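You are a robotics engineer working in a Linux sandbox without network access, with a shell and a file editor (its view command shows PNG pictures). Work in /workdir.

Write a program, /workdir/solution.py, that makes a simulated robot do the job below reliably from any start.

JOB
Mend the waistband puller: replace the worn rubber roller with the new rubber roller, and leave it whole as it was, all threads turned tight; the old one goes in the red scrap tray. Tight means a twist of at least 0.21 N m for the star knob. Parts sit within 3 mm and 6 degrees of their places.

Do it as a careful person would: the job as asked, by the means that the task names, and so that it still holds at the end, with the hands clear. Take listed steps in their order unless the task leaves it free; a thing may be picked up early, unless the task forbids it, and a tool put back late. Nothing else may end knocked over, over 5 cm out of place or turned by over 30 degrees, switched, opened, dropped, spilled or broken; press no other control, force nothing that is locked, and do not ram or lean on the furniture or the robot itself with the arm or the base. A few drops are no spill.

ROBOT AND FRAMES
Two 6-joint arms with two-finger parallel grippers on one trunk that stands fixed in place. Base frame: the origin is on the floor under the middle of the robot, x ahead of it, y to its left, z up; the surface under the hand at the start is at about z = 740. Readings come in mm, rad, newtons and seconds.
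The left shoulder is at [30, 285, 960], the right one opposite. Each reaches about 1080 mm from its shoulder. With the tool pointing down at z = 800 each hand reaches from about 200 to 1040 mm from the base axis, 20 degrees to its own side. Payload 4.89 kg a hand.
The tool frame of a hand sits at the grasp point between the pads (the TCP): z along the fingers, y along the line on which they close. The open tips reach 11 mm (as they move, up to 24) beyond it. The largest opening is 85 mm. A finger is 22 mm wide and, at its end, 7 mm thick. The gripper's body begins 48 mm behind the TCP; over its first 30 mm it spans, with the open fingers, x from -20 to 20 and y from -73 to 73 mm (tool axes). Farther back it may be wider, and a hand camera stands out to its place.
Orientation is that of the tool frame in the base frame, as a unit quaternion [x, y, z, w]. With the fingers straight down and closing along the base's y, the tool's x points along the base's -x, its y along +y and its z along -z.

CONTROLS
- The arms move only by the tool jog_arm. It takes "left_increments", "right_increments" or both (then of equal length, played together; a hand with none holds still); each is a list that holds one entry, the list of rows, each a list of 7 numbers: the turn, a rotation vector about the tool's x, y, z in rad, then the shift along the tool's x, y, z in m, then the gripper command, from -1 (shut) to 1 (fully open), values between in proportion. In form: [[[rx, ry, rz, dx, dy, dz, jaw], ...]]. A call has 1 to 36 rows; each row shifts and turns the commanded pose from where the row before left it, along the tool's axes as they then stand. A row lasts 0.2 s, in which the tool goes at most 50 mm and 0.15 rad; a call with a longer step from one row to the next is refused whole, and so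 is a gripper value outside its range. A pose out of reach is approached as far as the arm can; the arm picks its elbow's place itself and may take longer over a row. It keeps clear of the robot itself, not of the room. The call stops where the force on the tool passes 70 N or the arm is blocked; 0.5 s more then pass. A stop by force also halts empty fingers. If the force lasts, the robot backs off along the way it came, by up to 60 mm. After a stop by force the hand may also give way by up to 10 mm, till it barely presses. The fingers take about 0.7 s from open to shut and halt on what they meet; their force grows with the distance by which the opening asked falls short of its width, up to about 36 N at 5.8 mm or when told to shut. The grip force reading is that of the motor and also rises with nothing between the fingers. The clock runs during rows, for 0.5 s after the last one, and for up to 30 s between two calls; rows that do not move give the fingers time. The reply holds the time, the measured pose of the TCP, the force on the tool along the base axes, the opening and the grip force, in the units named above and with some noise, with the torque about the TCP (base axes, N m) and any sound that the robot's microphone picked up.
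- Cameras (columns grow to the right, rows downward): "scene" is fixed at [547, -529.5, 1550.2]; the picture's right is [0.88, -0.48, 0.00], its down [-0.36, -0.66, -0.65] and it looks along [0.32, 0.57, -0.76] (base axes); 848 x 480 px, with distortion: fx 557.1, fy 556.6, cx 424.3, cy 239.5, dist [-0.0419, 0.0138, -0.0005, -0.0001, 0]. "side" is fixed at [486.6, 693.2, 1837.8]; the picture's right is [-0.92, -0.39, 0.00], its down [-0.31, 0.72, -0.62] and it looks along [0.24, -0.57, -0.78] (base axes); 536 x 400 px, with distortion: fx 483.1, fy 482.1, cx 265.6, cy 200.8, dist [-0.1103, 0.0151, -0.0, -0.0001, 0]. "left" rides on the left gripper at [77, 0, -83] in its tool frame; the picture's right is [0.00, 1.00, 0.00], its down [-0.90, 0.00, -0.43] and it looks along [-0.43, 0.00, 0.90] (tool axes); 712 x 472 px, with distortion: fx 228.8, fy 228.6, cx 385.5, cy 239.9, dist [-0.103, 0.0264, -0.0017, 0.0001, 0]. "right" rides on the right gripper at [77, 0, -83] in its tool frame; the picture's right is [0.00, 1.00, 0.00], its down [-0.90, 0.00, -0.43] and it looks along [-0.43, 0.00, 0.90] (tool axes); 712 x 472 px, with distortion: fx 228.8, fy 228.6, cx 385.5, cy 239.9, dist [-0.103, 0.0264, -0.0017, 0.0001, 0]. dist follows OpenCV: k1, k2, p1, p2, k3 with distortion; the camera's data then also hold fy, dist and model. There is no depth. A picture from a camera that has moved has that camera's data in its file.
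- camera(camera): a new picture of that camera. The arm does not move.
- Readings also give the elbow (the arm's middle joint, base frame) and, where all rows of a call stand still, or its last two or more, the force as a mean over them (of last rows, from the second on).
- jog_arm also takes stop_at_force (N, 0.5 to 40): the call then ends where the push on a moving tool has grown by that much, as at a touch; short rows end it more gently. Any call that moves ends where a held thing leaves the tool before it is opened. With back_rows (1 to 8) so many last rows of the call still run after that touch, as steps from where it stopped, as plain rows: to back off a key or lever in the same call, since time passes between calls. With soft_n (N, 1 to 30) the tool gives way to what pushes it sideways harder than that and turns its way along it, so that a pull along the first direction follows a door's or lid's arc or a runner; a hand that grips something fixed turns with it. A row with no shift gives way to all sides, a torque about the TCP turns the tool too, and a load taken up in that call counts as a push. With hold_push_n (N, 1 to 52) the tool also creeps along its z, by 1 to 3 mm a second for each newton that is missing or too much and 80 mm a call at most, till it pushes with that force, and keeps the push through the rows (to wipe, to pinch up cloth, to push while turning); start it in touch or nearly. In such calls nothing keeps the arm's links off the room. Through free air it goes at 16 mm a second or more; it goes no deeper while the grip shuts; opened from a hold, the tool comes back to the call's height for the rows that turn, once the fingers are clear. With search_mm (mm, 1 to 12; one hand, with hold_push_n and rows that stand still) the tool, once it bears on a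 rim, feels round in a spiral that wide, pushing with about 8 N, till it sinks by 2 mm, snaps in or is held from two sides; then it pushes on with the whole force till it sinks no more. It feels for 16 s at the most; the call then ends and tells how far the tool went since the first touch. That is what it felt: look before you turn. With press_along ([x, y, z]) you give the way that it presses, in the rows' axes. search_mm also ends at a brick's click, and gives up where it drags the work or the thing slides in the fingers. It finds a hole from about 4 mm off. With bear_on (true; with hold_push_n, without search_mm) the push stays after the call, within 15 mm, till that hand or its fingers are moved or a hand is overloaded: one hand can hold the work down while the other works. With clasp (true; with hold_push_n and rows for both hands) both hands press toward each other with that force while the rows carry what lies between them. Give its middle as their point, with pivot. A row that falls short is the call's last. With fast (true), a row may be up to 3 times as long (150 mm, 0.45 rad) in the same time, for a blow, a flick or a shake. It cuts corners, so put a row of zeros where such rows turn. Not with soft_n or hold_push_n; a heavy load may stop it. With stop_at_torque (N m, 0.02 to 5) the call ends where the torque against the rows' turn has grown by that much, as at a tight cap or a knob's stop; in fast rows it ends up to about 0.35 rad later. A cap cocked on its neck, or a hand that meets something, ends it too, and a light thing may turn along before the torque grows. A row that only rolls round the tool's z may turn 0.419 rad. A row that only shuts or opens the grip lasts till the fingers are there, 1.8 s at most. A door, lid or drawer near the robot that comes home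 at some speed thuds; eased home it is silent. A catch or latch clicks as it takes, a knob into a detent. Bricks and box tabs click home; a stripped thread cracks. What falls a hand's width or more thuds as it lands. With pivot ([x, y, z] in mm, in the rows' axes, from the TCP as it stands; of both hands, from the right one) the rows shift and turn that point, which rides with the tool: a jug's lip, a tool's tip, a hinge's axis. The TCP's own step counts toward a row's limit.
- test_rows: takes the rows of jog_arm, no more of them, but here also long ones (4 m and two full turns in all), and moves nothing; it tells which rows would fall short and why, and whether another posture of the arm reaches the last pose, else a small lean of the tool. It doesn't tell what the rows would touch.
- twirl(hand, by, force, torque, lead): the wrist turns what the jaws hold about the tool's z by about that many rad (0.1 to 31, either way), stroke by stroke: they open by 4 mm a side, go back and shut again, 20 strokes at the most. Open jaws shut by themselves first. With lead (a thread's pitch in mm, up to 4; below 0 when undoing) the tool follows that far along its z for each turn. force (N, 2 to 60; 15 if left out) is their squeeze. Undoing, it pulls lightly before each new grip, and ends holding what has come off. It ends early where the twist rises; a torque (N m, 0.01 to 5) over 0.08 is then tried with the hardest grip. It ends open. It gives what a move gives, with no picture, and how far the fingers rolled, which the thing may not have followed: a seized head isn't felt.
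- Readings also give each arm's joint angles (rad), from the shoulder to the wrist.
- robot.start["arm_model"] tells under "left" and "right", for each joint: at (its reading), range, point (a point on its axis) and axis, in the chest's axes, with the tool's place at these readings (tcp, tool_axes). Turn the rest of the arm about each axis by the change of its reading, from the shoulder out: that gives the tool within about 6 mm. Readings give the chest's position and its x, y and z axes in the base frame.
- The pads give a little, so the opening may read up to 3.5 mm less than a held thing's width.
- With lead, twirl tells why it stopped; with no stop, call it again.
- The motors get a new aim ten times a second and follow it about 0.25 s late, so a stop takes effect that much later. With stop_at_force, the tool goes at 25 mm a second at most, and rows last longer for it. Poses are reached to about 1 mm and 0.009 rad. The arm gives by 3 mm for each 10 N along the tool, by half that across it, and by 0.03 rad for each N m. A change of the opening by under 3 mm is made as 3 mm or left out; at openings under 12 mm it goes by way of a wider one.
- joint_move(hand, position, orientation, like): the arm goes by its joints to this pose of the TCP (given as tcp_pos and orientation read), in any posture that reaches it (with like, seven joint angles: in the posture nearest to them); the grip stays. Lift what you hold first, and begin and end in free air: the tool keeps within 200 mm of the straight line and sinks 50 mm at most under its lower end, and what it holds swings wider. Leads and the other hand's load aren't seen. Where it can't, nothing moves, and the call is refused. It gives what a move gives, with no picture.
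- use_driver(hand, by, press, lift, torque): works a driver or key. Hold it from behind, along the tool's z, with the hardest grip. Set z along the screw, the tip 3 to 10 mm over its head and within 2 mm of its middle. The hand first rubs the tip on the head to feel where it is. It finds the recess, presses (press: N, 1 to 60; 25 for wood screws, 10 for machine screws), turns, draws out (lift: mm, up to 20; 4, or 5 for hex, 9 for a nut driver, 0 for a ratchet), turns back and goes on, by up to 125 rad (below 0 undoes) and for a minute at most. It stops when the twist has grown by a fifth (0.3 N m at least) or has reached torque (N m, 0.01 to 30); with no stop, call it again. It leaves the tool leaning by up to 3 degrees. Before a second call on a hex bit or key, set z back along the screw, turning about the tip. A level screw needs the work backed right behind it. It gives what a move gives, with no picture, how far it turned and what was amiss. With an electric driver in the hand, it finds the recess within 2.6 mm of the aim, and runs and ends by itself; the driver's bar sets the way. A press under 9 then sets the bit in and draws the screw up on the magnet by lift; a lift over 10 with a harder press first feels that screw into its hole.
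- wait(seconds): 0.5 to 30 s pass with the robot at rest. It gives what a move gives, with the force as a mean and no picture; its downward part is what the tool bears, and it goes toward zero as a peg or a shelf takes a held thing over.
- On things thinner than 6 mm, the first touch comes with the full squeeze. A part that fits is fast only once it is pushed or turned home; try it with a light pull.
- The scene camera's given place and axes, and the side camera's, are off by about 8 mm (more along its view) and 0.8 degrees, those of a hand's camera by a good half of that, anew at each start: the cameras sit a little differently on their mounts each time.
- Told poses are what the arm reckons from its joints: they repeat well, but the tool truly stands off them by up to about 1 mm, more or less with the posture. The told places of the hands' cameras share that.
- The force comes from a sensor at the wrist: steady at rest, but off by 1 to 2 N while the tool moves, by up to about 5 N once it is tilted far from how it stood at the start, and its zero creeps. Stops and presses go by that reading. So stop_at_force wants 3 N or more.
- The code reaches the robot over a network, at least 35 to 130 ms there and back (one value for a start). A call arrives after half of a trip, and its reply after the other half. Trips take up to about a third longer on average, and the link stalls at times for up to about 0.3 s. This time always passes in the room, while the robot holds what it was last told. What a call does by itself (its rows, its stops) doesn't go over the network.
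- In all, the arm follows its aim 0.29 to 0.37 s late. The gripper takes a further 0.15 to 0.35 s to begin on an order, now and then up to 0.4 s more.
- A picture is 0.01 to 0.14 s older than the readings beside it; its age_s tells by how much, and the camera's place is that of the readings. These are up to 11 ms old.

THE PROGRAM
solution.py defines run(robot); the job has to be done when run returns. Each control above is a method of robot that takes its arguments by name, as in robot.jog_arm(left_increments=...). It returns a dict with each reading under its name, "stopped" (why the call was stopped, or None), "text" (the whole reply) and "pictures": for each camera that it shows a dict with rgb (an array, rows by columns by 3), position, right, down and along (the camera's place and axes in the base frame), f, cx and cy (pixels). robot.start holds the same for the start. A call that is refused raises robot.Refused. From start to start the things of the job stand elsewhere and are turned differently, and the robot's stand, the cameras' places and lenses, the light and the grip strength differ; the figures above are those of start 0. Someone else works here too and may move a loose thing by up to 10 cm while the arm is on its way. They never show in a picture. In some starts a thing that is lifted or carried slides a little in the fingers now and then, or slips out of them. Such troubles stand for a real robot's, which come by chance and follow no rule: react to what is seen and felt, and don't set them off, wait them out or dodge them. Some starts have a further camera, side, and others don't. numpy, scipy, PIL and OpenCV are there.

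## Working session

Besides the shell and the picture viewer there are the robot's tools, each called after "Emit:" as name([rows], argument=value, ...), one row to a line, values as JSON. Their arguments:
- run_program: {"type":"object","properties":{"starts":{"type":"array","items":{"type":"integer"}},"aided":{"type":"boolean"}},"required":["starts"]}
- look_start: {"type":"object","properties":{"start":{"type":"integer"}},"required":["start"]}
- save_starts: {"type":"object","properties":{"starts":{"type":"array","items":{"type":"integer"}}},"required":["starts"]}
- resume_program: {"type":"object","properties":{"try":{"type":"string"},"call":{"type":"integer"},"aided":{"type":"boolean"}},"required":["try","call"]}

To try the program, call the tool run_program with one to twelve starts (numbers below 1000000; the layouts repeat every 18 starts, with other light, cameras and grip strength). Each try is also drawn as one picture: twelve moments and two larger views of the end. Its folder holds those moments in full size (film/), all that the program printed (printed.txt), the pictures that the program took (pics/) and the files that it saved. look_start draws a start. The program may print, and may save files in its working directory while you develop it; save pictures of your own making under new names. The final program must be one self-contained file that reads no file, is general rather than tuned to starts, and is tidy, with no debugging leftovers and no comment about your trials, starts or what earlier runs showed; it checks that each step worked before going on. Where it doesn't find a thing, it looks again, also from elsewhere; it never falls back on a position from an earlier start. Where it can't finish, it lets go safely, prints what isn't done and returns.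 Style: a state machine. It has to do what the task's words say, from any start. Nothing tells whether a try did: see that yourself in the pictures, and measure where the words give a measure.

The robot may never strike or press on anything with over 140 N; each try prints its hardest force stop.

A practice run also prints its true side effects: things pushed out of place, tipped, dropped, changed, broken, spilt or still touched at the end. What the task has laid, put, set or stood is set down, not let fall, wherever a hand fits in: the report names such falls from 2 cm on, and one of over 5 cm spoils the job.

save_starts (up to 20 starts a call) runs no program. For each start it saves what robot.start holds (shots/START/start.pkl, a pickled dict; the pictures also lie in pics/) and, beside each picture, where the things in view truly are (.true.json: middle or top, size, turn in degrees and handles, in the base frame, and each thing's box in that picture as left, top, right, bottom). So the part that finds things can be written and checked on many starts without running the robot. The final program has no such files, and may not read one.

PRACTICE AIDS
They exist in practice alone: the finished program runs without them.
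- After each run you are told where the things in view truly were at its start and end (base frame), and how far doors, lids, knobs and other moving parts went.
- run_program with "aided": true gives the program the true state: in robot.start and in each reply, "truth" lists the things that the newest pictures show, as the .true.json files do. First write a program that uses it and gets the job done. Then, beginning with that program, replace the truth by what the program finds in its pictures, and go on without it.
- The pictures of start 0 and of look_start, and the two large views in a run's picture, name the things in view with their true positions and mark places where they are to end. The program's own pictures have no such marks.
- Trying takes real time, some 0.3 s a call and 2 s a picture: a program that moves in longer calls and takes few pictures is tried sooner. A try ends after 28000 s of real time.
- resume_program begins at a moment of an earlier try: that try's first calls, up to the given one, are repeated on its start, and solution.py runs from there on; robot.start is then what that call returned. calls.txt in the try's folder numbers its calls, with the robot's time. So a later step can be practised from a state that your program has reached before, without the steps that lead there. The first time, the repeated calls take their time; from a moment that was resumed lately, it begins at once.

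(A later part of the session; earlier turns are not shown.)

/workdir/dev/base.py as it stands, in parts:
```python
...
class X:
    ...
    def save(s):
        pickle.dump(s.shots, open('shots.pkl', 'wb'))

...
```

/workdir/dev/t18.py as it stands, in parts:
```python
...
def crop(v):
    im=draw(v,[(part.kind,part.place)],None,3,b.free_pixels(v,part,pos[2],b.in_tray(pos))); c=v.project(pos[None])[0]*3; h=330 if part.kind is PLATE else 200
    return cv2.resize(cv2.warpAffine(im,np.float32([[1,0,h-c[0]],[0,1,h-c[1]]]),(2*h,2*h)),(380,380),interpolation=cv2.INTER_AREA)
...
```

Emit:
run_program(starts=[112,113,114,115,116,117,118,119,120,121,122,123])

```text
start 112: the program ran to its end; ended at 1390 s after 271 calls; force stops 0; side effects: none; picture: runs/022_start112/film.png
truly, at the start (base frame, mm): new rubber roller middle [726.0, -54.0, 758.0], turned 170.0 degrees; nylon gear middle [820.0, 77.0, 806.0], turned -90.0 degrees; bearing plate middle [820.0, 100.0, 818.0], turned -90.0 degrees; star knob middle [820.0, 177.0, 832.0], turned -90.0 degrees; star knob middle [820.0, 23.0, 832.0], turned -90.0 degrees; worn rubber roller middle [820.0, 77.0, 782.0], turned -90.0 degrees; red scrap tray top [752.0, 323.0, 744.0], turned -59.0 degrees; red scrap tray middle [752.0, 323.0, 755.0], turned -59.0 degrees
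truly, at the end (base frame, mm): new rubber roller middle [820.0, 76.0, 782.0], turned 109.0 degrees; nylon gear middle [821.0, 76.0, 806.0], turned -90.0 degrees; bearing plate middle [819.0, 100.0, 818.0], turned -90.0 degrees; star knob middle [820.0, 177.0, 832.0], turned -64.0 degrees; star knob middle [820.0, 23.0, 832.0], turned -133.0 degrees; worn rubber roller middle [752.0, 323.0, 762.0], turned 0.0 degrees; red scrap tray top [752.0, 323.0, 744.0], turned -59.0 degrees; red scrap tray middle [752.0, 323.0, 755.0], turned -59.0 degrees
Done: the new roller is in, both knobs are tight, and the worn roller is in the scrap tray.

start 113: the program ran to its end; ended at 1510 s after 298 calls; force stops 0; side effects: none; picture: runs/022_start113/film.png
truly, at the start (base frame, mm): new rubber roller middle [906.0, -20.0, 758.0], turned 168.0 degrees; nylon gear middle [820.0, -73.0, 806.0], turned -90.0 degrees; bearing plate middle [820.0, -50.0, 818.0], turned -90.0 degrees; star knob middle [820.0, 27.0, 832.0], turned -90.0 degrees; star knob middle [820.0, -127.0, 832.0], turned -90.0 degrees; worn rubber roller middle [820.0, -73.0, 782.0], turned -90.0 degrees; red scrap tray top [935.0, 140.0, 744.0], turned -114.0 degrees
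truly, at the end (base frame, mm): new rubber roller middle [820.0, -73.0, 782.0], turned -117.0 degrees; nylon gear middle [820.0, -74.0, 806.0], turned -90.0 degrees; bearing plate middle [820.0, -50.0, 818.0], turned -90.0 degrees; star knob middle [820.0, 27.0, 832.0], turned -80.0 degrees; star knob middle [820.0, -127.0, 832.0], turned -105.0 degrees; worn rubber roller middle [934.0, 141.0, 762.0], turned 0.0 degrees; red scrap tray top [935.0, 140.0, 744.0], turned -114.0 degrees
Done: the new roller is in, both knobs are tight, and the worn roller is in the scrap tray.

start 114: the program ran to its end; ended at 1427 s after 259 calls; force stops 0; side effects: none; picture: runs/022_start114/film.png
truly, at the start (base frame, mm): new rubber roller middle [822.0, -66.0, 758.0], turned -177.0 degrees; nylon gear middle [820.0, 127.0, 806.0], turned -90.0 degrees; bearing plate middle [820.0, 150.0, 818.0], turned -90.0 degrees; star knob middle [820.0, 227.0, 832.0], turned -90.0 degrees; star knob middle [820.0, 73.0, 832.0], turned -90.0 degrees; worn rubber roller middle [820.0, 127.0, 782.0], turned -90.0 degrees; red scrap tray top [856.0, 419.0, 744.0], turned -106.0 degrees
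truly, at the end (base frame, mm): new rubber roller middle [821.0, 127.0, 782.0], turned 126.0 degrees; nylon gear middle [820.0, 126.0, 806.0], turned -89.0 degrees; bearing plate middle [821.0, 150.0, 818.0], turned -90.0 degrees; star knob middle [820.0, 227.0, 832.0], turned -84.0 degrees; star knob middle [820.0, 73.0, 832.0], turned -137.0 degrees; worn rubber roller middle [856.0, 420.0, 762.0], turned -5.0 degrees; red scrap tray top [856.0, 419.0, 744.0], turned -106.0 degrees
Done: the new roller is in, both knobs are tight, and the worn roller is in the scrap tray.

start 115: the program ran to its end; ended at 1454 s after 289 calls; force stops 0; side effects: none; picture: runs/022_start115/film.png
truly, at the start (base frame, mm): new rubber roller middle [766.0, -241.0, 758.0], turned 70.0 degrees; nylon gear middle [870.0, -23.0, 806.0], turned -90.0 degrees; bearing plate middle [870.0, 0.0, 818.0], turned -90.0 degrees; star knob middle [870.0, 77.0, 832.0], turned -90.0 degrees; star knob middle [870.0, -77.0, 832.0], turned -90.0 degrees; worn rubber roller middle [870.0, -23.0, 782.0], turned -90.0 degrees; red scrap tray top [819.0, 234.0, 744.0], turned -61.0 degrees; red scrap tray middle [819.0, 234.0, 755.0], turned -61.0 degrees
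truly, at the end (base frame, mm): new rubber roller middle [871.0, -24.0, 782.0], turned 160.0 degrees; nylon gear middle [869.0, -23.0, 806.0], turned -90.0 degrees; bearing plate middle [871.0, 1.0, 818.0], turned -90.0 degrees; star knob middle [870.0, 77.0, 832.0], turned -127.0 degrees; star knob middle [870.0, -77.0, 832.0], turned -108.0 degrees; worn rubber roller middle [818.0, 235.0, 762.0], turned 0.0 degrees; red scrap tray top [819.0, 234.0, 744.0], turned -61.0 degrees
Done: the new roller is in, both knobs are tight, and the worn roller is in the scrap tray.

start 116: the program ran to its end; ended at 1458 s after 271 calls; force stops 0; side effects: none; picture: runs/022_start116/film.png
truly, at the start (base frame, mm): new rubber roller middle [899.0, -174.0, 758.0], turned -97.0 degrees; nylon gear middle [820.0, -173.0, 806.0], turned -90.0 degrees; bearing plate middle [820.0, -150.0, 818.0], turned -90.0 degrees; star knob middle [820.0, -73.0, 832.0], turned -90.0 degrees; star knob middle [820.0, -227.0, 832.0], turned -90.0 degrees; worn rubber roller middle [820.0, -173.0, 782.0], turned -90.0 degrees; red scrap tray top [923.0, 131.0, 744.0], turned -128.0 degrees
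truly, at the end (base frame, mm): new rubber roller middle [820.0, -174.0, 782.0], turned -22.0 degrees; nylon gear middle [820.0, -174.0, 806.0], turned -90.0 degrees; bearing plate middle [819.0, -151.0, 818.0], turned -90.0 degrees; star knob middle [820.0, -73.0, 832.0], turned -96.0 degrees; star knob middle [820.0, -227.0, 832.0], turned -125.0 degrees; worn rubber roller middle [922.0, 129.0, 762.0], turned 0.0 degrees; red scrap tray top [923.0, 131.0, 744.0], turned -128.0 degrees
Done: the new roller is in, both knobs are tight, and the worn roller is in the scrap tray.

start 117: the program ran to its end; ended at 1423 s after 272 calls; force stops 0; side effects: none; picture: runs/022_start117/film.png
truly, at the start (base frame, mm): new rubber roller middle [835.0, -265.0, 758.0], turned 54.0 degrees; nylon gear middle [870.0, -123.0, 806.0], turned -90.0 degrees; bearing plate middle [870.0, -100.0, 818.0], turned -90.0 degrees; star knob middle [870.0, -23.0, 832.0], turned -90.0 degrees; star knob middle [870.0, -177.0, 832.0], turned -90.0 degrees; worn rubber roller middle [870.0, -123.0, 782.0], turned -90.0 degrees; red scrap tray top [797.0, 202.0, 744.0], turned -114.0 degrees; red scrap tray middle [797.0, 202.0, 755.0], turned -114.0 degrees
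truly, at the end (base frame, mm): new rubber roller middle [870.0, -123.0, 782.0], turned 143.0 degrees; nylon gear middle [870.0, -124.0, 806.0], turned -90.0 degrees; bearing plate middle [871.0, -100.0, 818.0], turned -90.0 degrees; star knob middle [870.0, -23.0, 832.0], turned -84.0 degrees; star knob middle [870.0, -177.0, 832.0], turned -136.0 degrees; worn rubber roller middle [797.0, 202.0, 762.0], turned -150.0 degrees; red scrap tray top [797.0, 202.0, 744.0], turned -114.0 degrees
Done: the new roller is in, both knobs are tight, and the worn roller is in the scrap tray.

start 118: the program ran to its end; ended at 1465 s after 292 calls; force stops 0; side effects: none; picture: runs/022_start118/film.png
truly, at the start (base frame, mm): new rubber roller middle [810.0, -27.0, 758.0], turned 88.0 degrees; nylon gear middle [870.0, -123.0, 806.0], turned -90.0 degrees; bearing plate middle [870.0, -100.0, 818.0], turned -90.0 degrees; star knob middle [870.0, -23.0, 832.0], turned -90.0 degrees; star knob middle [870.0, -177.0, 832.0], turned -90.0 degrees; worn rubber roller middle [870.0, -123.0, 782.0], turned -90.0 degrees; red scrap tray top [950.0, 149.0, 744.0], turned -114.0 degrees; red scrap tray middle [950.0, 149.0, 755.0], turned -114.0 degrees
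truly, at the end (base frame, mm): new rubber roller middle [870.0, -124.0, 782.0], turned 178.0 degrees; nylon gear middle [870.0, -123.0, 806.0], turned -90.0 degrees; bearing plate middle [870.0, -100.0, 818.0], turned -89.0 degrees; star knob middle [870.0, -23.0, 832.0], turned -113.0 degrees; star knob middle [870.0, -177.0, 832.0], turned -128.0 degrees; worn rubber roller middle [952.0, 147.0, 762.0], turned -120.0 degrees; red scrap tray top [950.0, 149.0, 744.0], turned -114.0 degrees
Done: the new roller is in, both knobs are tight, and the worn roller is in the scrap tray.

start 119: the program ran to its end; ended at 1448 s after 274 calls; force stops 0; side effects: none; picture: runs/022_start119/film.png
truly, at the start (base frame, mm): new rubber roller middle [751.0, -129.0, 758.0], turned -51.0 degrees; nylon gear middle [870.0, -123.0, 806.0], turned -90.0 degrees; bearing plate middle [870.0, -100.0, 818.0], turned -90.0 degrees; star knob middle [870.0, -23.0, 832.0], turned -90.0 degrees; star knob middle [870.0, -177.0, 832.0], turned -90.0 degrees; worn rubber roller middle [870.0, -123.0, 782.0], turned -90.0 degrees; red scrap tray top [778.0, 87.0, 744.0], turned -158.0 degrees; red scrap tray middle [778.0, 87.0, 755.0], turned -158.0 degrees
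truly, at the end (base frame, mm): new rubber roller middle [871.0, -123.0, 782.0], turned 24.0 degrees; nylon gear middle [870.0, -124.0, 806.0], turned -90.0 degrees; bearing plate middle [870.0, -100.0, 818.0], turned -89.0 degrees; star knob middle [870.0, -23.0, 832.0], turned -68.0 degrees; star knob middle [870.0, -177.0, 832.0], turned -141.0 degrees; worn rubber roller middle [778.0, 86.0, 762.0], turned -120.0 degrees; red scrap tray top [778.0, 87.0, 744.0], turned -158.0 degrees
Done: the new roller is in, both knobs are tight, and the worn roller is in the scrap tray.

start 120: the program ran to its end; ended at 1453 s after 261 calls; force stops 0; side effects: none; picture: runs/022_start120/film.png
truly, at the start (base frame, mm): new rubber roller middle [726.0, -16.0, 758.0], turned -63.0 degrees; nylon gear middle [820.0, -73.0, 806.0], turned -90.0 degrees; bearing plate middle [820.0, -50.0, 818.0], turned -90.0 degrees; star knob middle [820.0, 27.0, 832.0], turned -90.0 degrees; star knob middle [820.0, -127.0, 832.0], turned -90.0 degrees; worn rubber roller middle [820.0, -73.0, 782.0], turned -90.0 degrees; red scrap tray top [969.0, 125.0, 744.0], turned -58.0 degrees; puller leaflet middle [1018.0, -237.0, 873.0], turned -93.0 degrees
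truly, at the end (base frame, mm): new rubber roller middle [820.0, -73.0, 782.0], turned 12.0 degrees; nylon gear middle [820.0, -73.0, 806.0], turned -91.0 degrees; bearing plate middle [820.0, -50.0, 818.0], turned -90.0 degrees; star knob middle [820.0, 27.0, 832.0], turned -85.0 degrees; star knob middle [820.0, -127.0, 832.0], turned -112.0 degrees; worn rubber roller middle [956.0, 144.0, 762.0], turned -30.0 degrees; red scrap tray top [969.0, 125.0, 744.0], turned -58.0 degrees
Done: the new roller is in, both knobs are tight, and the worn roller is in the scrap tray.

start 121: the program ran to its end; ended at 1494 s after 278 calls; force stops 0; side effects: none; picture: runs/022_start121/film.png
truly, at the start (base frame, mm): new rubber roller middle [711.0, -286.0, 758.0], turned 159.0 degrees; nylon gear middle [870.0, -123.0, 806.0], turned -90.0 degrees; bearing plate middle [870.0, -100.0, 818.0], turned -90.0 degrees; star knob middle [870.0, -23.0, 832.0], turned -90.0 degrees; star knob middle [870.0, -177.0, 832.0], turned -90.0 degrees; worn rubber roller middle [870.0, -123.0, 782.0], turned -90.0 degrees; red scrap tray top [841.0, 208.0, 744.0], turned -85.0 degrees
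truly, at the end (base frame, mm): new rubber roller middle [870.0, -124.0, 782.0], turned -111.0 degrees; nylon gear middle [870.0, -124.0, 806.0], turned -90.0 degrees; bearing plate middle [870.0, -100.0, 818.0], turned -90.0 degrees; star knob middle [870.0, -23.0, 832.0], turned -84.0 degrees; star knob middle [870.0, -177.0, 832.0], turned -141.0 degrees; worn rubber roller middle [841.0, 206.0, 762.0], turned -158.0 degrees; red scrap tray top [841.0, 208.0, 744.0], turned -85.0 degrees
take: the fingers missed the second star knob
Done: the new roller is in, both knobs are tight, and the worn roller is in the scrap tray.

start 122: the program ran to its end; ended at 1392 s after 250 calls; force stops 0; side effects: none; picture: runs/022_start122/film.png
truly, at the start (base frame, mm): new rubber roller middle [982.0, 101.0, 758.0], turned 176.0 degrees; nylon gear middle [870.0, 77.0, 806.0], turned -90.0 degrees; bearing plate middle [870.0, 100.0, 818.0], turned -90.0 degrees; star knob middle [870.0, 177.0, 832.0], turned -90.0 degrees; star knob middle [870.0, 23.0, 832.0], turned -90.0 degrees; worn rubber roller middle [870.0, 77.0, 782.0], turned -90.0 degrees; red scrap tray top [817.0, 262.0, 744.0], turned -137.0 degrees; red scrap tray middle [817.0, 262.0, 755.0], turned -137.0 degrees
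truly, at the end (base frame, mm): new rubber roller middle [870.0, 77.0, 782.0], turned 146.0 degrees; nylon gear middle [869.0, 76.0, 806.0], turned -90.0 degrees; bearing plate middle [870.0, 100.0, 818.0], turned -90.0 degrees; star knob middle [870.0, 177.0, 832.0], turned -67.0 degrees; star knob middle [870.0, 23.0, 832.0], turned -98.0 degrees; worn rubber roller middle [817.0, 263.0, 762.0], turned 0.0 degrees; red scrap tray top [817.0, 262.0, 744.0], turned -137.0 degrees; red scrap tray middle [817.0, 262.0, 755.0], turned -137.0 degrees
Done: the new roller is in, both knobs are tight, and the worn roller is in the scrap tray.

start 123: the program ran to its end; ended at 1423 s after 271 calls; force stops 0; side effects: none; picture: runs/022_start123/film.png
truly, at the start (base frame, mm): new rubber roller middle [763.0, -256.0, 758.0], turned 7.0 degrees; nylon gear middle [820.0, 27.0, 806.0], turned -90.0 degrees; bearing plate middle [820.0, 50.0, 818.0], turned -90.0 degrees; star knob middle [820.0, 127.0, 832.0], turned -90.0 degrees; star knob middle [820.0, -27.0, 832.0], turned -90.0 degrees; worn rubber roller middle [820.0, 27.0, 782.0], turned -90.0 degrees; red scrap tray top [858.0, 281.0, 744.0], turned -121.0 degrees
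truly, at the end (base frame, mm): new rubber roller middle [820.0, 27.0, 782.0], turned 98.0 degrees; nylon gear middle [820.0, 27.0, 806.0], turned -90.0 degrees; bearing plate middle [821.0, 50.0, 818.0], turned -90.0 degrees; star knob middle [820.0, 127.0, 832.0], turned -58.0 degrees; star knob middle [820.0, -27.0, 832.0], turned -125.0 degrees; worn rubber roller middle [859.0, 283.0, 762.0], turned 1.0 degrees; red scrap tray top [858.0, 281.0, 744.0], turned -121.0 degrees
Done: the new roller is in, both knobs are tight, and the worn roller is in the scrap tray.
```

View /workdir/runs/022_start121/film.png

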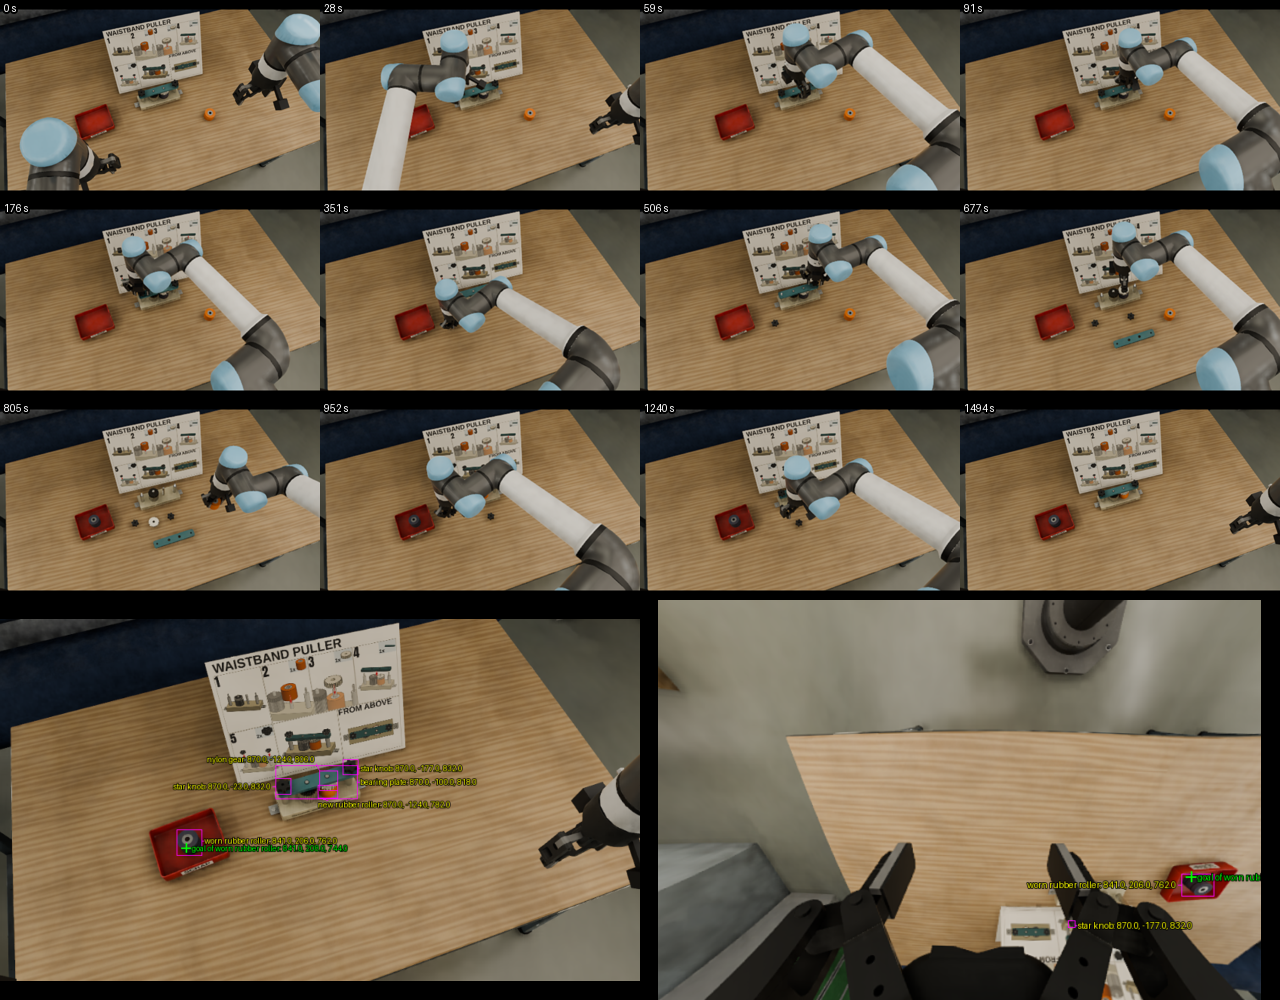

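```bash
cd /workdir && grep twirl runs/022_start121/calls.txt | tail -7 | cut -c1-330; for r in runs/022_*; do echo -n "$r $(grep -c 'rose to the torque' $r/calls.txt); "; done; echo; grep -h "twirl.*torque" runs/021_start100/trace.txt | cut -c1-330; cat runs/021_*/trace.txt | grep -A1 TEST_TIGHT | grep twirl | sed 's/.*open [0-9.]* //' | cut -c1-200 | sort | uniq -c; cat dev/x_torque.py | head -40
python3 - <<'E'
import glob
from PIL import Image, ImageDraw
W=Image.new('RGB',(1440,816))
for i,r in enumerate(sorted(glob.glob('/workdir/runs/022_*'))):
    im=Image.open(sorted(glob.glob(r+'/film/11_*'))[0]).convert('RGB'); w,h=im.size
    im=im.crop((int(w*.2),int(h*.1),int(w*.8),int(h*.9))).resize((360,272)); ImageDraw.Draw(im).text((4,4),r[-3:],fill=(255,255,0)); W.paste(im,(360*(i%4),272*(i//4)))
W.save('/workdir/v/ends.png')
E
```

```text
213 1105.0 s twirl
214 1141.7 s twirl
215 1155.1 s twirl
261 1345.7 s twirl
262 1412.7 s twirl
263 1450.7 s twirl
264 1464.4 s twirl
runs/022_start112 0; runs/022_start113 0; runs/022_start114 0; runs/022_start115 0; runs/022_start116 0; runs/022_start117 0; runs/022_start118 0; runs/022_start119 0; runs/022_start120 0; runs/022_start121 0; runs/022_start122 0; runs/022_start123 0; 
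     #248 twirl r {'by': 31, 'force': 30, 'lead': 1.0, 'torque': 0.32} [870.9, -22.6, 854.0] F [0.8, -0.5, -0.1] Tz 0.0 open 45.3 fingers rolled: 18.5 | strokes: 7
     #249 twirl r {'by': 31, 'force': 30, 'lead': 1.0, 'torque': 0.32} [870.7, -22.9, 851.2] F [0.0, -0.3, 0.1] Tz 0.0 open 45.3 fingers rolled: 15.708 | strokes: 6
     #250 twirl r {'by': 31, 'force': 30, 'lead': 1.0, 'torque': 0.32} [870.2, -23.2, 850.3] F [0.1, -1.1, -0.2] Tz -0.02 open 45.3 fingers rolled: 3.56 | strokes: 4 | stopped: the twist at the wrist rose to the torque asked for
     #251 twirl r {'by': 31, 'force': 30, 'lead': 1.0, 'torque': 0.32} [870.2, -23.1, 850.0] F [0.2, -0.6, -0.3] Tz 0.0 open 45.3 fingers rolled: 0.0 | strokes: 2 | stopped: the twist at the wrist rose to the torque asked for
     #276 twirl r {'by': 31, 'force': 30, 'lead': 1.0, 'torque': 0.32} [870.3, -176.8, 852.8] F [-0.2, -0.7, 0.0] Tz 0.01 open 45.3 fingers rolled: 18.151 | strokes: 7
     #277 twirl r {'by': 31, 'force': 30, 'lead': 1.0, 'torque': 0.32} [870.0, -177.0, 851.6] F [-0.6, -0.5, 0.1] Tz -0.01 open 45.3 fingers rolled: 15.708 | strokes: 6
     #278 twirl r {'by': 31, 'force': 30, 'lead': 1.0, 'torque': 0.32} [870.1, -177.0, 851.7] F [-0.1, -0.3, -0.2] Tz 0.0 open 45.3 fingers rolled: 3.997 | strokes: 4 | stopped: the twist at the wrist rose to the torque asked for
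     #279 twirl r {'by': 31, 'force': 30, 'lead': 1.0, 'torque': 0.32} [870.1, -177.1, 851.8] F [-0.2, -0.6, 0.2] Tz 0.0 open 45.3 fingers rolled: 0.0 | strokes: 2 | stopped: the twist at the wrist rose to the torque asked for
     22 fingers rolled: 0.0 | strokes: 2 | stopped: the twist at the wrist rose to the torque asked for
      2 fingers rolled: 0.017 | strokes: 2 | stopped: the twist at the wrist rose to the torque asked for

def _exp(self):
    arm = self.arm
    def yaw():
        arm.look(); T = min([t for t in _CTX["truth"] if t["name"] == "star knob"], key=lambda t: apart(t["centre"], arm.aim.pos)); return T["yaw"]
    def ramp_(step, n, top):
        out = []; y0 = arm.place.yaw
        for k in range(n):
            arm.play([arm.aim.then(Place(np.zeros(3), about_z(step)))], still=2)
            tz = arm.read("ft_torque")[2]; out.append("%.1f:%.2f" % (np.degrees(wrap(y0 - arm.place.yaw)), tz))
            if "sound" in arm.reply["text"] or "crack" in arm.reply["text"]: out.append(arm.reply["text"][-100:])
            if abs(tz) > top: break
        return " ".join(out)
    def relax(): arm.set_opening(46); arm.take_aim(); z = arm.read("ft_torque")[2]; arm.set_opening(0); return z, arm.read("ft_torque")[2]
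    print("start yaw", yaw(), arm.read("ft_torque")[2]); print(ramp_(0.004, 25, 0.3), yaw())
    arm.set_opening(46)
    print(arm.twirl(by=-3, force=30, lead=-1.0), yaw())
    print(arm.twirl(by=31, force=30, lead=1.0, torque=0.32), yaw())
    print(relax()); print(ramp_(0.004, 25, 0.3), yaw())
    print(relax()); print(ramp_(0.01, 25, 0.5), yaw())
    print(ramp_(0.02, 40, 2.5), yaw())
    arm.set_opening(46)
Job.unscrew = _exp
```

View /workdir/v/ends.png

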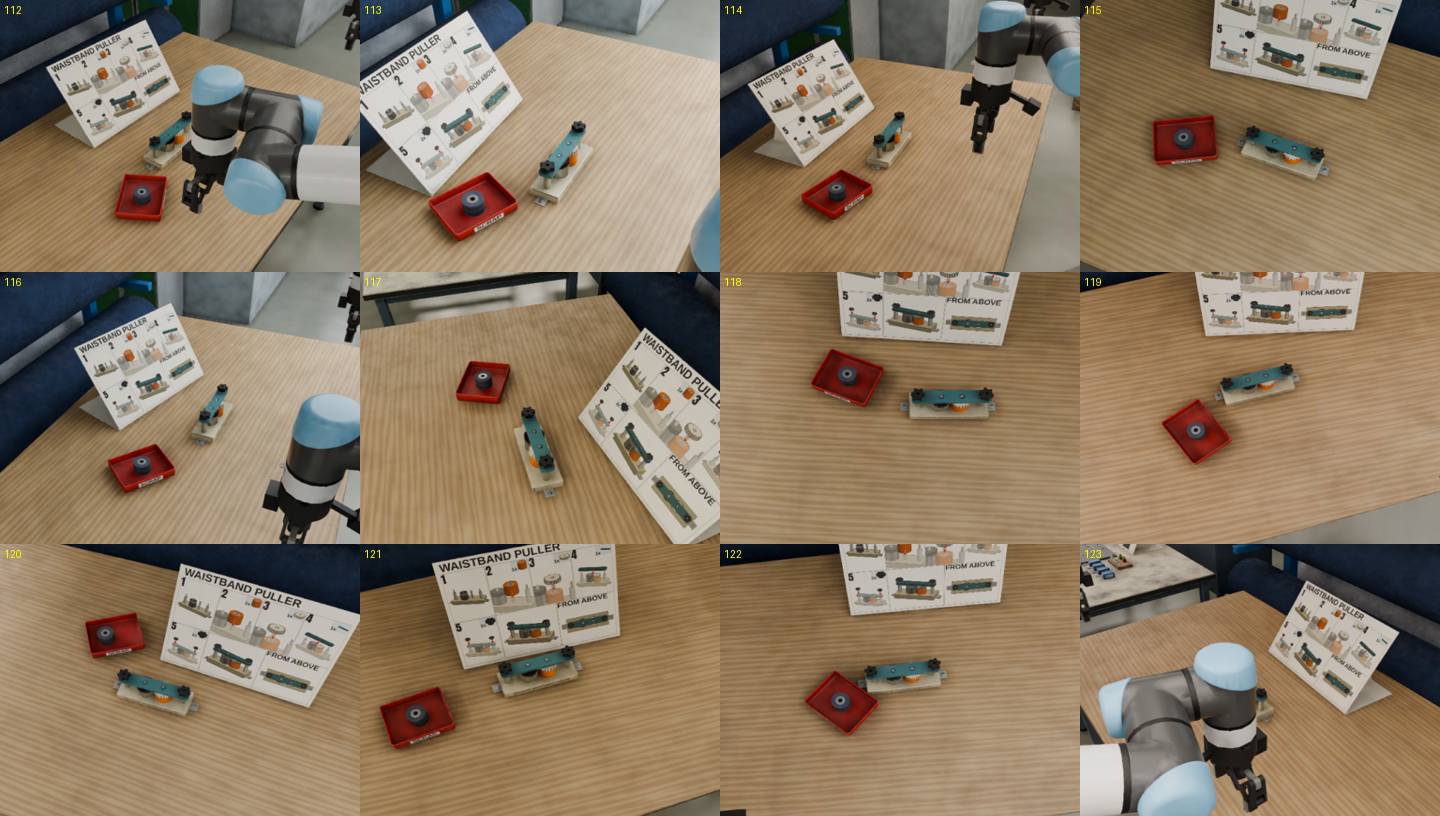

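Emit:
run_program(starts=[124,125,126,127,128,129,130,131,132,133,134,135])

```text
start 124: the program ran to its end; ended at 1408 s after 272 calls; force stops 0; side effects: none; picture: runs/023_start124/film.png
truly, at the start (base frame, mm): new rubber roller middle [771.0, -264.0, 758.0], turned -45.0 degrees; nylon gear middle [820.0, -73.0, 806.0], turned -90.0 degrees; bearing plate middle [820.0, -50.0, 818.0], turned -90.0 degrees; star knob middle [820.0, 27.0, 832.0], turned -90.0 degrees; star knob middle [820.0, -127.0, 832.0], turned -90.0 degrees; worn rubber roller middle [820.0, -73.0, 782.0], turned -90.0 degrees; red scrap tray top [822.0, 259.0, 744.0], turned -77.0 degrees
truly, at the end (base frame, mm): new rubber roller middle [820.0, -73.0, 782.0], turned 44.0 degrees; nylon gear middle [821.0, -73.0, 806.0], turned -90.0 degrees; bearing plate middle [821.0, -49.0, 818.0], turned -90.0 degrees; star knob middle [820.0, 27.0, 832.0], turned -86.0 degrees; star knob middle [820.0, -127.0, 832.0], turned -140.0 degrees; worn rubber roller middle [822.0, 261.0, 762.0], turned 0.0 degrees; red scrap tray top [822.0, 259.0, 744.0], turned -77.0 degrees
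Done: the new roller is in, both knobs are tight, and the worn roller is in the scrap tray.

start 125: the program ran to its end; ended at 1640 s after 311 calls; force stops 0; side effects: none; picture: runs/023_start125/film.png
truly, at the start (base frame, mm): new rubber roller middle [818.0, -172.0, 758.0], turned 141.0 degrees; nylon gear middle [820.0, -23.0, 806.0], turned -90.0 degrees; bearing plate middle [820.0, 0.0, 818.0], turned -90.0 degrees; star knob middle [820.0, 77.0, 832.0], turned -90.0 degrees; star knob middle [820.0, -77.0, 832.0], turned -90.0 degrees; worn rubber roller middle [820.0, -23.0, 782.0], turned -90.0 degrees; red scrap tray top [838.0, 292.0, 744.0], turned -90.0 degrees; red scrap tray middle [838.0, 292.0, 755.0], turned -90.0 degrees
truly, at the end (base frame, mm): 
set_down: the right arm stopped on its way (stopped in row 10 (right hand): the held thing left the tool; the commanded pose is now the measured one)
carry: the right arm stopped on its way (stopped in row 12 (right hand): the held thing left the tool; the commanded pose is now the measured one)
take: the fingers missed the first star knob
Done: the new roller is in, both knobs are tight, and the worn roller is in the scrap tray.

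start 126: the program ran to its end; ended at 1474 s after 296 calls; force stops 0; side effects: none; picture: runs/023_start126/film.png
truly, at the start (base frame, mm): new rubber roller middle [847.0, -292.0, 758.0], turned 43.0 degrees; nylon gear middle [870.0, -123.0, 806.0], turned -90.0 degrees; bearing plate middle [870.0, -100.0, 818.0], turned -90.0 degrees; star knob middle [870.0, -23.0, 832.0], turned -90.0 degrees; star knob middle [870.0, -177.0, 832.0], turned -90.0 degrees; worn rubber roller middle [870.0, -123.0, 782.0], turned -90.0 degrees; red scrap tray top [860.0, 213.0, 744.0], turned -105.0 degrees; red scrap tray middle [860.0, 213.0, 755.0], turned -105.0 degrees
truly, at the end (base frame, mm): new rubber roller middle [870.0, -124.0, 782.0], turned 135.0 degrees; nylon gear middle [870.0, -124.0, 806.0], turned -91.0 degrees; bearing plate middle [870.0, -100.0, 818.0], turned -90.0 degrees; star knob middle [870.0, -23.0, 832.0], turned -86.0 degrees; star knob middle [870.0, -177.0, 832.0], turned -125.0 degrees; worn rubber roller middle [845.0, 192.0, 762.0], turned -150.0 degrees; red scrap tray top [861.0, 213.0, 744.0], turned -105.0 degrees
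lift: the right arm stopped on its way (stopped in row 11 (right hand): the held thing left the tool; the commanded pose is now the measured one)
Done: the new roller is in, both knobs are tight, and the worn roller is in the scrap tray.

start 127: the program ran to its end; ended at 1446 s after 261 calls; force stops 0; side effects: none; picture: runs/023_start127/film.png
truly, at the start (base frame, mm): new rubber roller middle [919.0, -241.0, 758.0], turned -71.0 degrees; nylon gear middle [870.0, -123.0, 806.0], turned -90.0 degrees; bearing plate middle [870.0, -100.0, 818.0], turned -90.0 degrees; star knob middle [870.0, -23.0, 832.0], turned -90.0 degrees; star knob middle [870.0, -177.0, 832.0], turned -90.0 degrees; worn rubber roller middle [870.0, -123.0, 782.0], turned -90.0 degrees; red scrap tray top [844.0, 148.0, 744.0], turned -112.0 degrees; red scrap tray middle [844.0, 148.0, 755.0], turned -112.0 degrees
truly, at the end (base frame, mm): new rubber roller middle [870.0, -122.0, 782.0], turned 34.0 degrees; nylon gear middle [869.0, -123.0, 806.0], turned -90.0 degrees; bearing plate middle [870.0, -100.0, 818.0], turned -90.0 degrees; star knob middle [870.0, -23.0, 832.0], turned -61.0 degrees; star knob middle [870.0, -177.0, 832.0], turned -123.0 degrees; worn rubber roller middle [843.0, 148.0, 762.0], turned -150.0 degrees; red scrap tray top [844.0, 149.0, 744.0], turned -112.0 degrees
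Done: the new roller is in, both knobs are tight, and the worn roller is in the scrap tray.

start 128: the program ran to its end; ended at 1578 s after 305 calls; force stops 0; side effects: none; picture: runs/023_start128/film.png
truly, at the start (base frame, mm): new rubber roller middle [720.0, -196.0, 758.0], turned 79.0 degrees; nylon gear middle [820.0, -23.0, 806.0], turned -90.0 degrees; bearing plate middle [820.0, 0.0, 818.0], turned -90.0 degrees; star knob middle [820.0, 77.0, 832.0], turned -90.0 degrees; star knob middle [820.0, -77.0, 832.0], turned -90.0 degrees; worn rubber roller middle [820.0, -23.0, 782.0], turned -90.0 degrees; red scrap tray top [851.0, 300.0, 744.0], turned -63.0 degrees; red scrap tray middle [851.0, 300.0, 755.0], turned -63.0 degrees
truly, at the end (base frame, mm): new rubber roller middle [820.0, -24.0, 782.0], turned -14.0 degrees; nylon gear middle [820.0, -24.0, 806.0], turned -90.0 degrees; bearing plate middle [821.0, 0.0, 818.0], turned -90.0 degrees; star knob middle [820.0, 77.0, 832.0], turned -95.0 degrees; star knob middle [820.0, -77.0, 832.0], turned -73.0 degrees; worn rubber roller middle [851.0, 298.0, 762.0], turned 0.0 degrees; red scrap tray top [851.0, 300.0, 744.0], turned -63.0 degrees
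carry: the left arm stopped on its way (stopped in row 12 (left hand): the held thing left the tool; the commanded pose is now the measured one)
Done: the new roller is in, both knobs are tight, and the worn roller is in the scrap tray.

start 129: the program ran to its end; ended at 1481 s after 275 calls; force stops 0; side effects: none; picture: runs/023_start129/film.png
truly, at the start (base frame, mm): new rubber roller middle [940.0, -20.0, 758.0], turned 136.0 degrees; nylon gear middle [870.0, 77.0, 806.0], turned -90.0 degrees; bearing plate middle [870.0, 100.0, 818.0], turned -90.0 degrees; star knob middle [870.0, 177.0, 832.0], turned -90.0 degrees; star knob middle [870.0, 23.0, 832.0], turned -90.0 degrees; worn rubber roller middle [870.0, 77.0, 782.0], turned -90.0 degrees; red scrap tray top [841.0, 352.0, 744.0], turned -70.0 degrees
truly, at the end (base frame, mm): new rubber roller middle [870.0, 76.0, 782.0], turned -164.0 degrees; nylon gear middle [870.0, 77.0, 806.0], turned -90.0 degrees; bearing plate middle [870.0, 100.0, 818.0], turned -90.0 degrees; star knob middle [870.0, 177.0, 832.0], turned -84.0 degrees; star knob middle [870.0, 23.0, 832.0], turned -95.0 degrees; worn rubber roller middle [841.0, 353.0, 762.0], turned 0.0 degrees; red scrap tray top [841.0, 352.0, 744.0], turned -70.0 degrees; red scrap tray middle [841.0, 352.0, 755.0], turned -70.0 degrees
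set_down: the left arm stopped on its way (stopped in row 3 (left hand): the held thing left the tool; the commanded pose is now the measured one)
Done: the new roller is in, both knobs are tight, and the worn roller is in the scrap tray.

start 130: the program ran to its end; ended at 1496 s after 274 calls; force stops 0; side effects: none; picture: runs/023_start130/film.png
truly, at the start (base frame, mm): new rubber roller middle [726.0, -54.0, 758.0], turned 170.0 degrees; nylon gear middle [820.0, 77.0, 806.0], turned -90.0 degrees; bearing plate middle [820.0, 100.0, 818.0], turned -90.0 degrees; star knob middle [820.0, 177.0, 832.0], turned -90.0 degrees; star knob middle [820.0, 23.0, 832.0], turned -90.0 degrees; worn rubber roller middle [820.0, 77.0, 782.0], turned -90.0 degrees; red scrap tray top [752.0, 323.0, 744.0], turned -59.0 degrees; red scrap tray middle [752.0, 323.0, 755.0], turned -59.0 degrees
truly, at the end (base frame, mm): new rubber roller middle [821.0, 76.0, 782.0], turned 110.0 degrees; nylon gear middle [820.0, 76.0, 806.0], turned -90.0 degrees; bearing plate middle [821.0, 100.0, 818.0], turned -90.0 degrees; star knob middle [820.0, 177.0, 832.0], turned -65.0 degrees; star knob middle [820.0, 23.0, 832.0], turned -143.0 degrees; worn rubber roller middle [750.0, 323.0, 762.0], turned 0.0 degrees; red scrap tray top [752.0, 323.0, 744.0], turned -59.0 degrees; red scrap tray middle [752.0, 323.0, 755.0], turned -59.0 degrees
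take: the fingers missed the new roller
Done: the new roller is in, both knobs are tight, and the worn roller is in the scrap tray.

start 131: the program ran to its end; ended at 1552 s after 301 calls; force stops 0; side effects: none; picture: runs/023_start131/film.png
truly, at the start (base frame, mm): new rubber roller middle [906.0, -20.0, 758.0], turned 168.0 degrees; nylon gear middle [820.0, -73.0, 806.0], turned -90.0 degrees; bearing plate middle [820.0, -50.0, 818.0], turned -90.0 degrees; star knob middle [820.0, 27.0, 832.0], turned -90.0 degrees; star knob middle [820.0, -127.0, 832.0], turned -90.0 degrees; worn rubber roller middle [820.0, -73.0, 782.0], turned -90.0 degrees; red scrap tray top [935.0, 140.0, 744.0], turned -114.0 degrees
truly, at the end (base frame, mm): new rubber roller middle [820.0, -74.0, 782.0], turned -118.0 degrees; nylon gear middle [820.0, -74.0, 806.0], turned -90.0 degrees; bearing plate middle [820.0, -50.0, 818.0], turned -90.0 degrees; star knob middle [820.0, 27.0, 832.0], turned -91.0 degrees; star knob middle [820.0, -127.0, 832.0], turned -135.0 degrees; worn rubber roller middle [936.0, 141.0, 762.0], turned 0.0 degrees; red scrap tray top [936.0, 140.0, 744.0], turned -114.0 degrees
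take: the fingers missed the first star knob
Done: the new roller is in, both knobs are tight, and the worn roller is in the scrap tray.

start 132: the program ran to its end; ended at 1372 s after 264 calls; force stops 0; side effects: none; picture: runs/023_start132/film.png
truly, at the start (base frame, mm): new rubber roller middle [822.0, -66.0, 758.0], turned -177.0 degrees; nylon gear middle [820.0, 127.0, 806.0], turned -90.0 degrees; bearing plate middle [820.0, 150.0, 818.0], turned -90.0 degrees; star knob middle [820.0, 227.0, 832.0], turned -90.0 degrees; star knob middle [820.0, 73.0, 832.0], turned -90.0 degrees; worn rubber roller middle [820.0, 127.0, 782.0], turned -90.0 degrees; red scrap tray top [856.0, 419.0, 744.0], turned -106.0 degrees; red scrap tray middle [856.0, 419.0, 755.0], turned -106.0 degrees
truly, at the end (base frame, mm): new rubber roller middle [820.0, 126.0, 782.0], turned 123.0 degrees; nylon gear middle [819.0, 127.0, 806.0], turned -90.0 degrees; bearing plate middle [820.0, 150.0, 818.0], turned -90.0 degrees; star knob middle [820.0, 227.0, 832.0], turned -83.0 degrees; star knob middle [820.0, 73.0, 832.0], turned -95.0 degrees; worn rubber roller middle [858.0, 419.0, 762.0], turned -1.0 degrees; red scrap tray top [856.0, 419.0, 744.0], turned -106.0 degrees
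Done: the new roller is in, both knobs are tight, and the worn roller is in the scrap tray.

start 133: the program ran to its end; ended at 1566 s after 308 calls; force stops 0; side effects: none; picture: runs/023_start133/film.png
truly, at the start (base frame, mm): new rubber roller middle [766.0, -241.0, 758.0], turned 70.0 degrees; nylon gear middle [870.0, -23.0, 806.0], turned -90.0 degrees; bearing plate middle [870.0, 0.0, 818.0], turned -90.0 degrees; star knob middle [870.0, 77.0, 832.0], turned -90.0 degrees; star knob middle [870.0, -77.0, 832.0], turned -90.0 degrees; worn rubber roller middle [870.0, -23.0, 782.0], turned -90.0 degrees; red scrap tray top [819.0, 234.0, 744.0], turned -61.0 degrees; red scrap tray middle [819.0, 234.0, 755.0], turned -61.0 degrees
truly, at the end (base frame, mm): new rubber roller middle [871.0, -23.0, 782.0], turned 159.0 degrees; nylon gear middle [870.0, -24.0, 806.0], turned -90.0 degrees; bearing plate middle [870.0, 0.0, 818.0], turned -90.0 degrees; star knob middle [870.0, 77.0, 832.0], turned -94.0 degrees; star knob middle [870.0, -77.0, 832.0], turned -102.0 degrees; worn rubber roller middle [819.0, 234.0, 762.0], turned 0.0 degrees; red scrap tray top [819.0, 234.0, 744.0], turned -61.0 degrees
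take: the fingers missed the bearing plate
Done: the new roller is in, both knobs are tight, and the worn roller is in the scrap tray.

start 134: the program ran to its end; ended at 1528 s after 285 calls; force stops 0; side effects: none; picture: runs/023_start134/film.png
truly, at the start (base frame, mm): new rubber roller middle [899.0, -174.0, 758.0], turned -97.0 degrees; nylon gear middle [820.0, -173.0, 806.0], turned -90.0 degrees; bearing plate middle [820.0, -150.0, 818.0], turned -90.0 degrees; star knob middle [820.0, -73.0, 832.0], turned -90.0 degrees; star knob middle [820.0, -227.0, 832.0], turned -90.0 degrees; worn rubber roller middle [820.0, -173.0, 782.0], turned -90.0 degrees; red scrap tray top [923.0, 132.0, 744.0], turned -128.0 degrees; red scrap tray middle [923.0, 132.0, 755.0], turned -128.0 degrees
truly, at the end (base frame, mm): new rubber roller middle [820.0, -174.0, 782.0], turned -8.0 degrees; nylon gear middle [820.0, -174.0, 806.0], turned -90.0 degrees; bearing plate middle [820.0, -150.0, 818.0], turned -90.0 degrees; star knob middle [820.0, -73.0, 832.0], turned -91.0 degrees; star knob middle [820.0, -227.0, 832.0], turned -124.0 degrees; worn rubber roller middle [923.0, 130.0, 762.0], turned 0.0 degrees; red scrap tray top [923.0, 132.0, 744.0], turned -128.0 degrees
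take: the fingers missed the first star knob
Done: the new roller is in, both knobs are tight, and the worn roller is in the scrap tray.

start 135: the program ran to its end; ended at 1420 s after 262 calls; force stops 0; side effects: none; picture: runs/023_start135/film.png
truly, at the start (base frame, mm): new rubber roller middle [835.0, -265.0, 758.0], turned 54.0 degrees; nylon gear middle [870.0, -123.0, 806.0], turned -90.0 degrees; bearing plate middle [870.0, -100.0, 818.0], turned -90.0 degrees; star knob middle [870.0, -23.0, 832.0], turned -90.0 degrees; star knob middle [870.0, -177.0, 832.0], turned -90.0 degrees; worn rubber roller middle [870.0, -123.0, 782.0], turned -90.0 degrees; red scrap tray top [797.0, 202.0, 744.0], turned -114.0 degrees; red scrap tray middle [797.0, 202.0, 755.0], turned -114.0 degrees
truly, at the end (base frame, mm): new rubber roller middle [869.0, -123.0, 782.0], turned 144.0 degrees; nylon gear middle [869.0, -124.0, 806.0], turned -90.0 degrees; bearing plate middle [871.0, -100.0, 818.0], turned -90.0 degrees; star knob middle [870.0, -23.0, 832.0], turned -85.0 degrees; star knob middle [870.0, -177.0, 832.0], turned -126.0 degrees; worn rubber roller middle [797.0, 202.0, 762.0], turned -150.0 degrees; red scrap tray top [798.0, 202.0, 744.0], turned -114.0 degrees
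Done: the new roller is in, both knobs are tight, and the worn roller is in the scrap tray.
```

View /workdir/runs/023_start125/film.png

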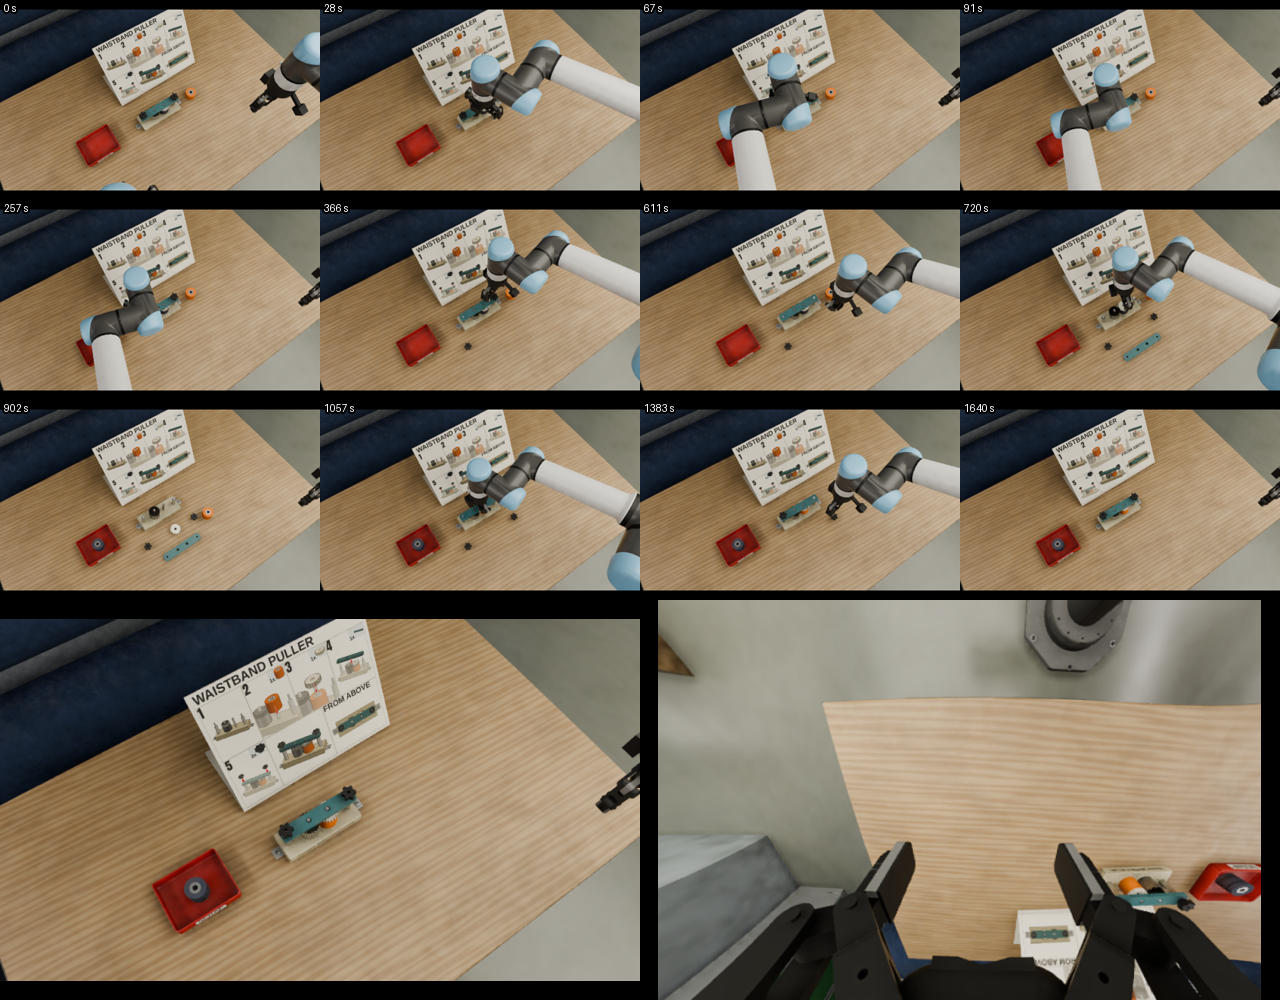

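```bash
cd /workdir && tail -14 runs/023_start125/calls.txt; ls runs/023_start125/pics | grep png | tail -5; ls runs/023_start125/pics | grep -c png; md5sum solution.py runs/023_start125/solution.py runs/022_start112/solution.py
```

```text
298 1611.2 s camera
299 1612.8 s jog_arm
300 1615.7 s jog_arm
301 1617.7 s jog_arm
302 1617.7 s camera
303 1623.8 s jog_arm
304 1625.2 s jog_arm
305 1626.5 s jog_arm
306 1631.1 s jog_arm
307 1632.4 s jog_arm
308 1633.8 s jog_arm
309 1633.8 s camera
310 1638.5 s jog_arm
311 1639.9 s jog_arm
325_right.png
328_right.png
335_right.png
339_right.png
346_left.png
76
3654a54451654759cd1d2fa6e778af3e  solution.py
3654a54451654759cd1d2fa6e778af3e  runs/023_start125/solution.py
3654a54451654759cd1d2fa6e778af3e  runs/022_start112/solution.py
```

```bash
cd /workdir && python3 - <<'E'
import glob,cv2,numpy as np
r='runs/023_start125/'; f=sorted(glob.glob(r+'film/*')); a,b=cv2.imread(f[0]),cv2.imread(f[-1]); h,w=a.shape[:2]; print(w,h)
c=lambda i:cv2.resize(i[int(.43*h):int(.71*h),int(.40*w):int(.59*w)],(540,450),interpolation=cv2.INTER_CUBIC)
p=cv2.resize(cv2.imread(r+'pics/339_right.png')[100:450,230:540],(400,450))
cv2.imwrite('v/a.png',np.hstack([c(a),c(b),p]))
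E
```

```text
640 400
```

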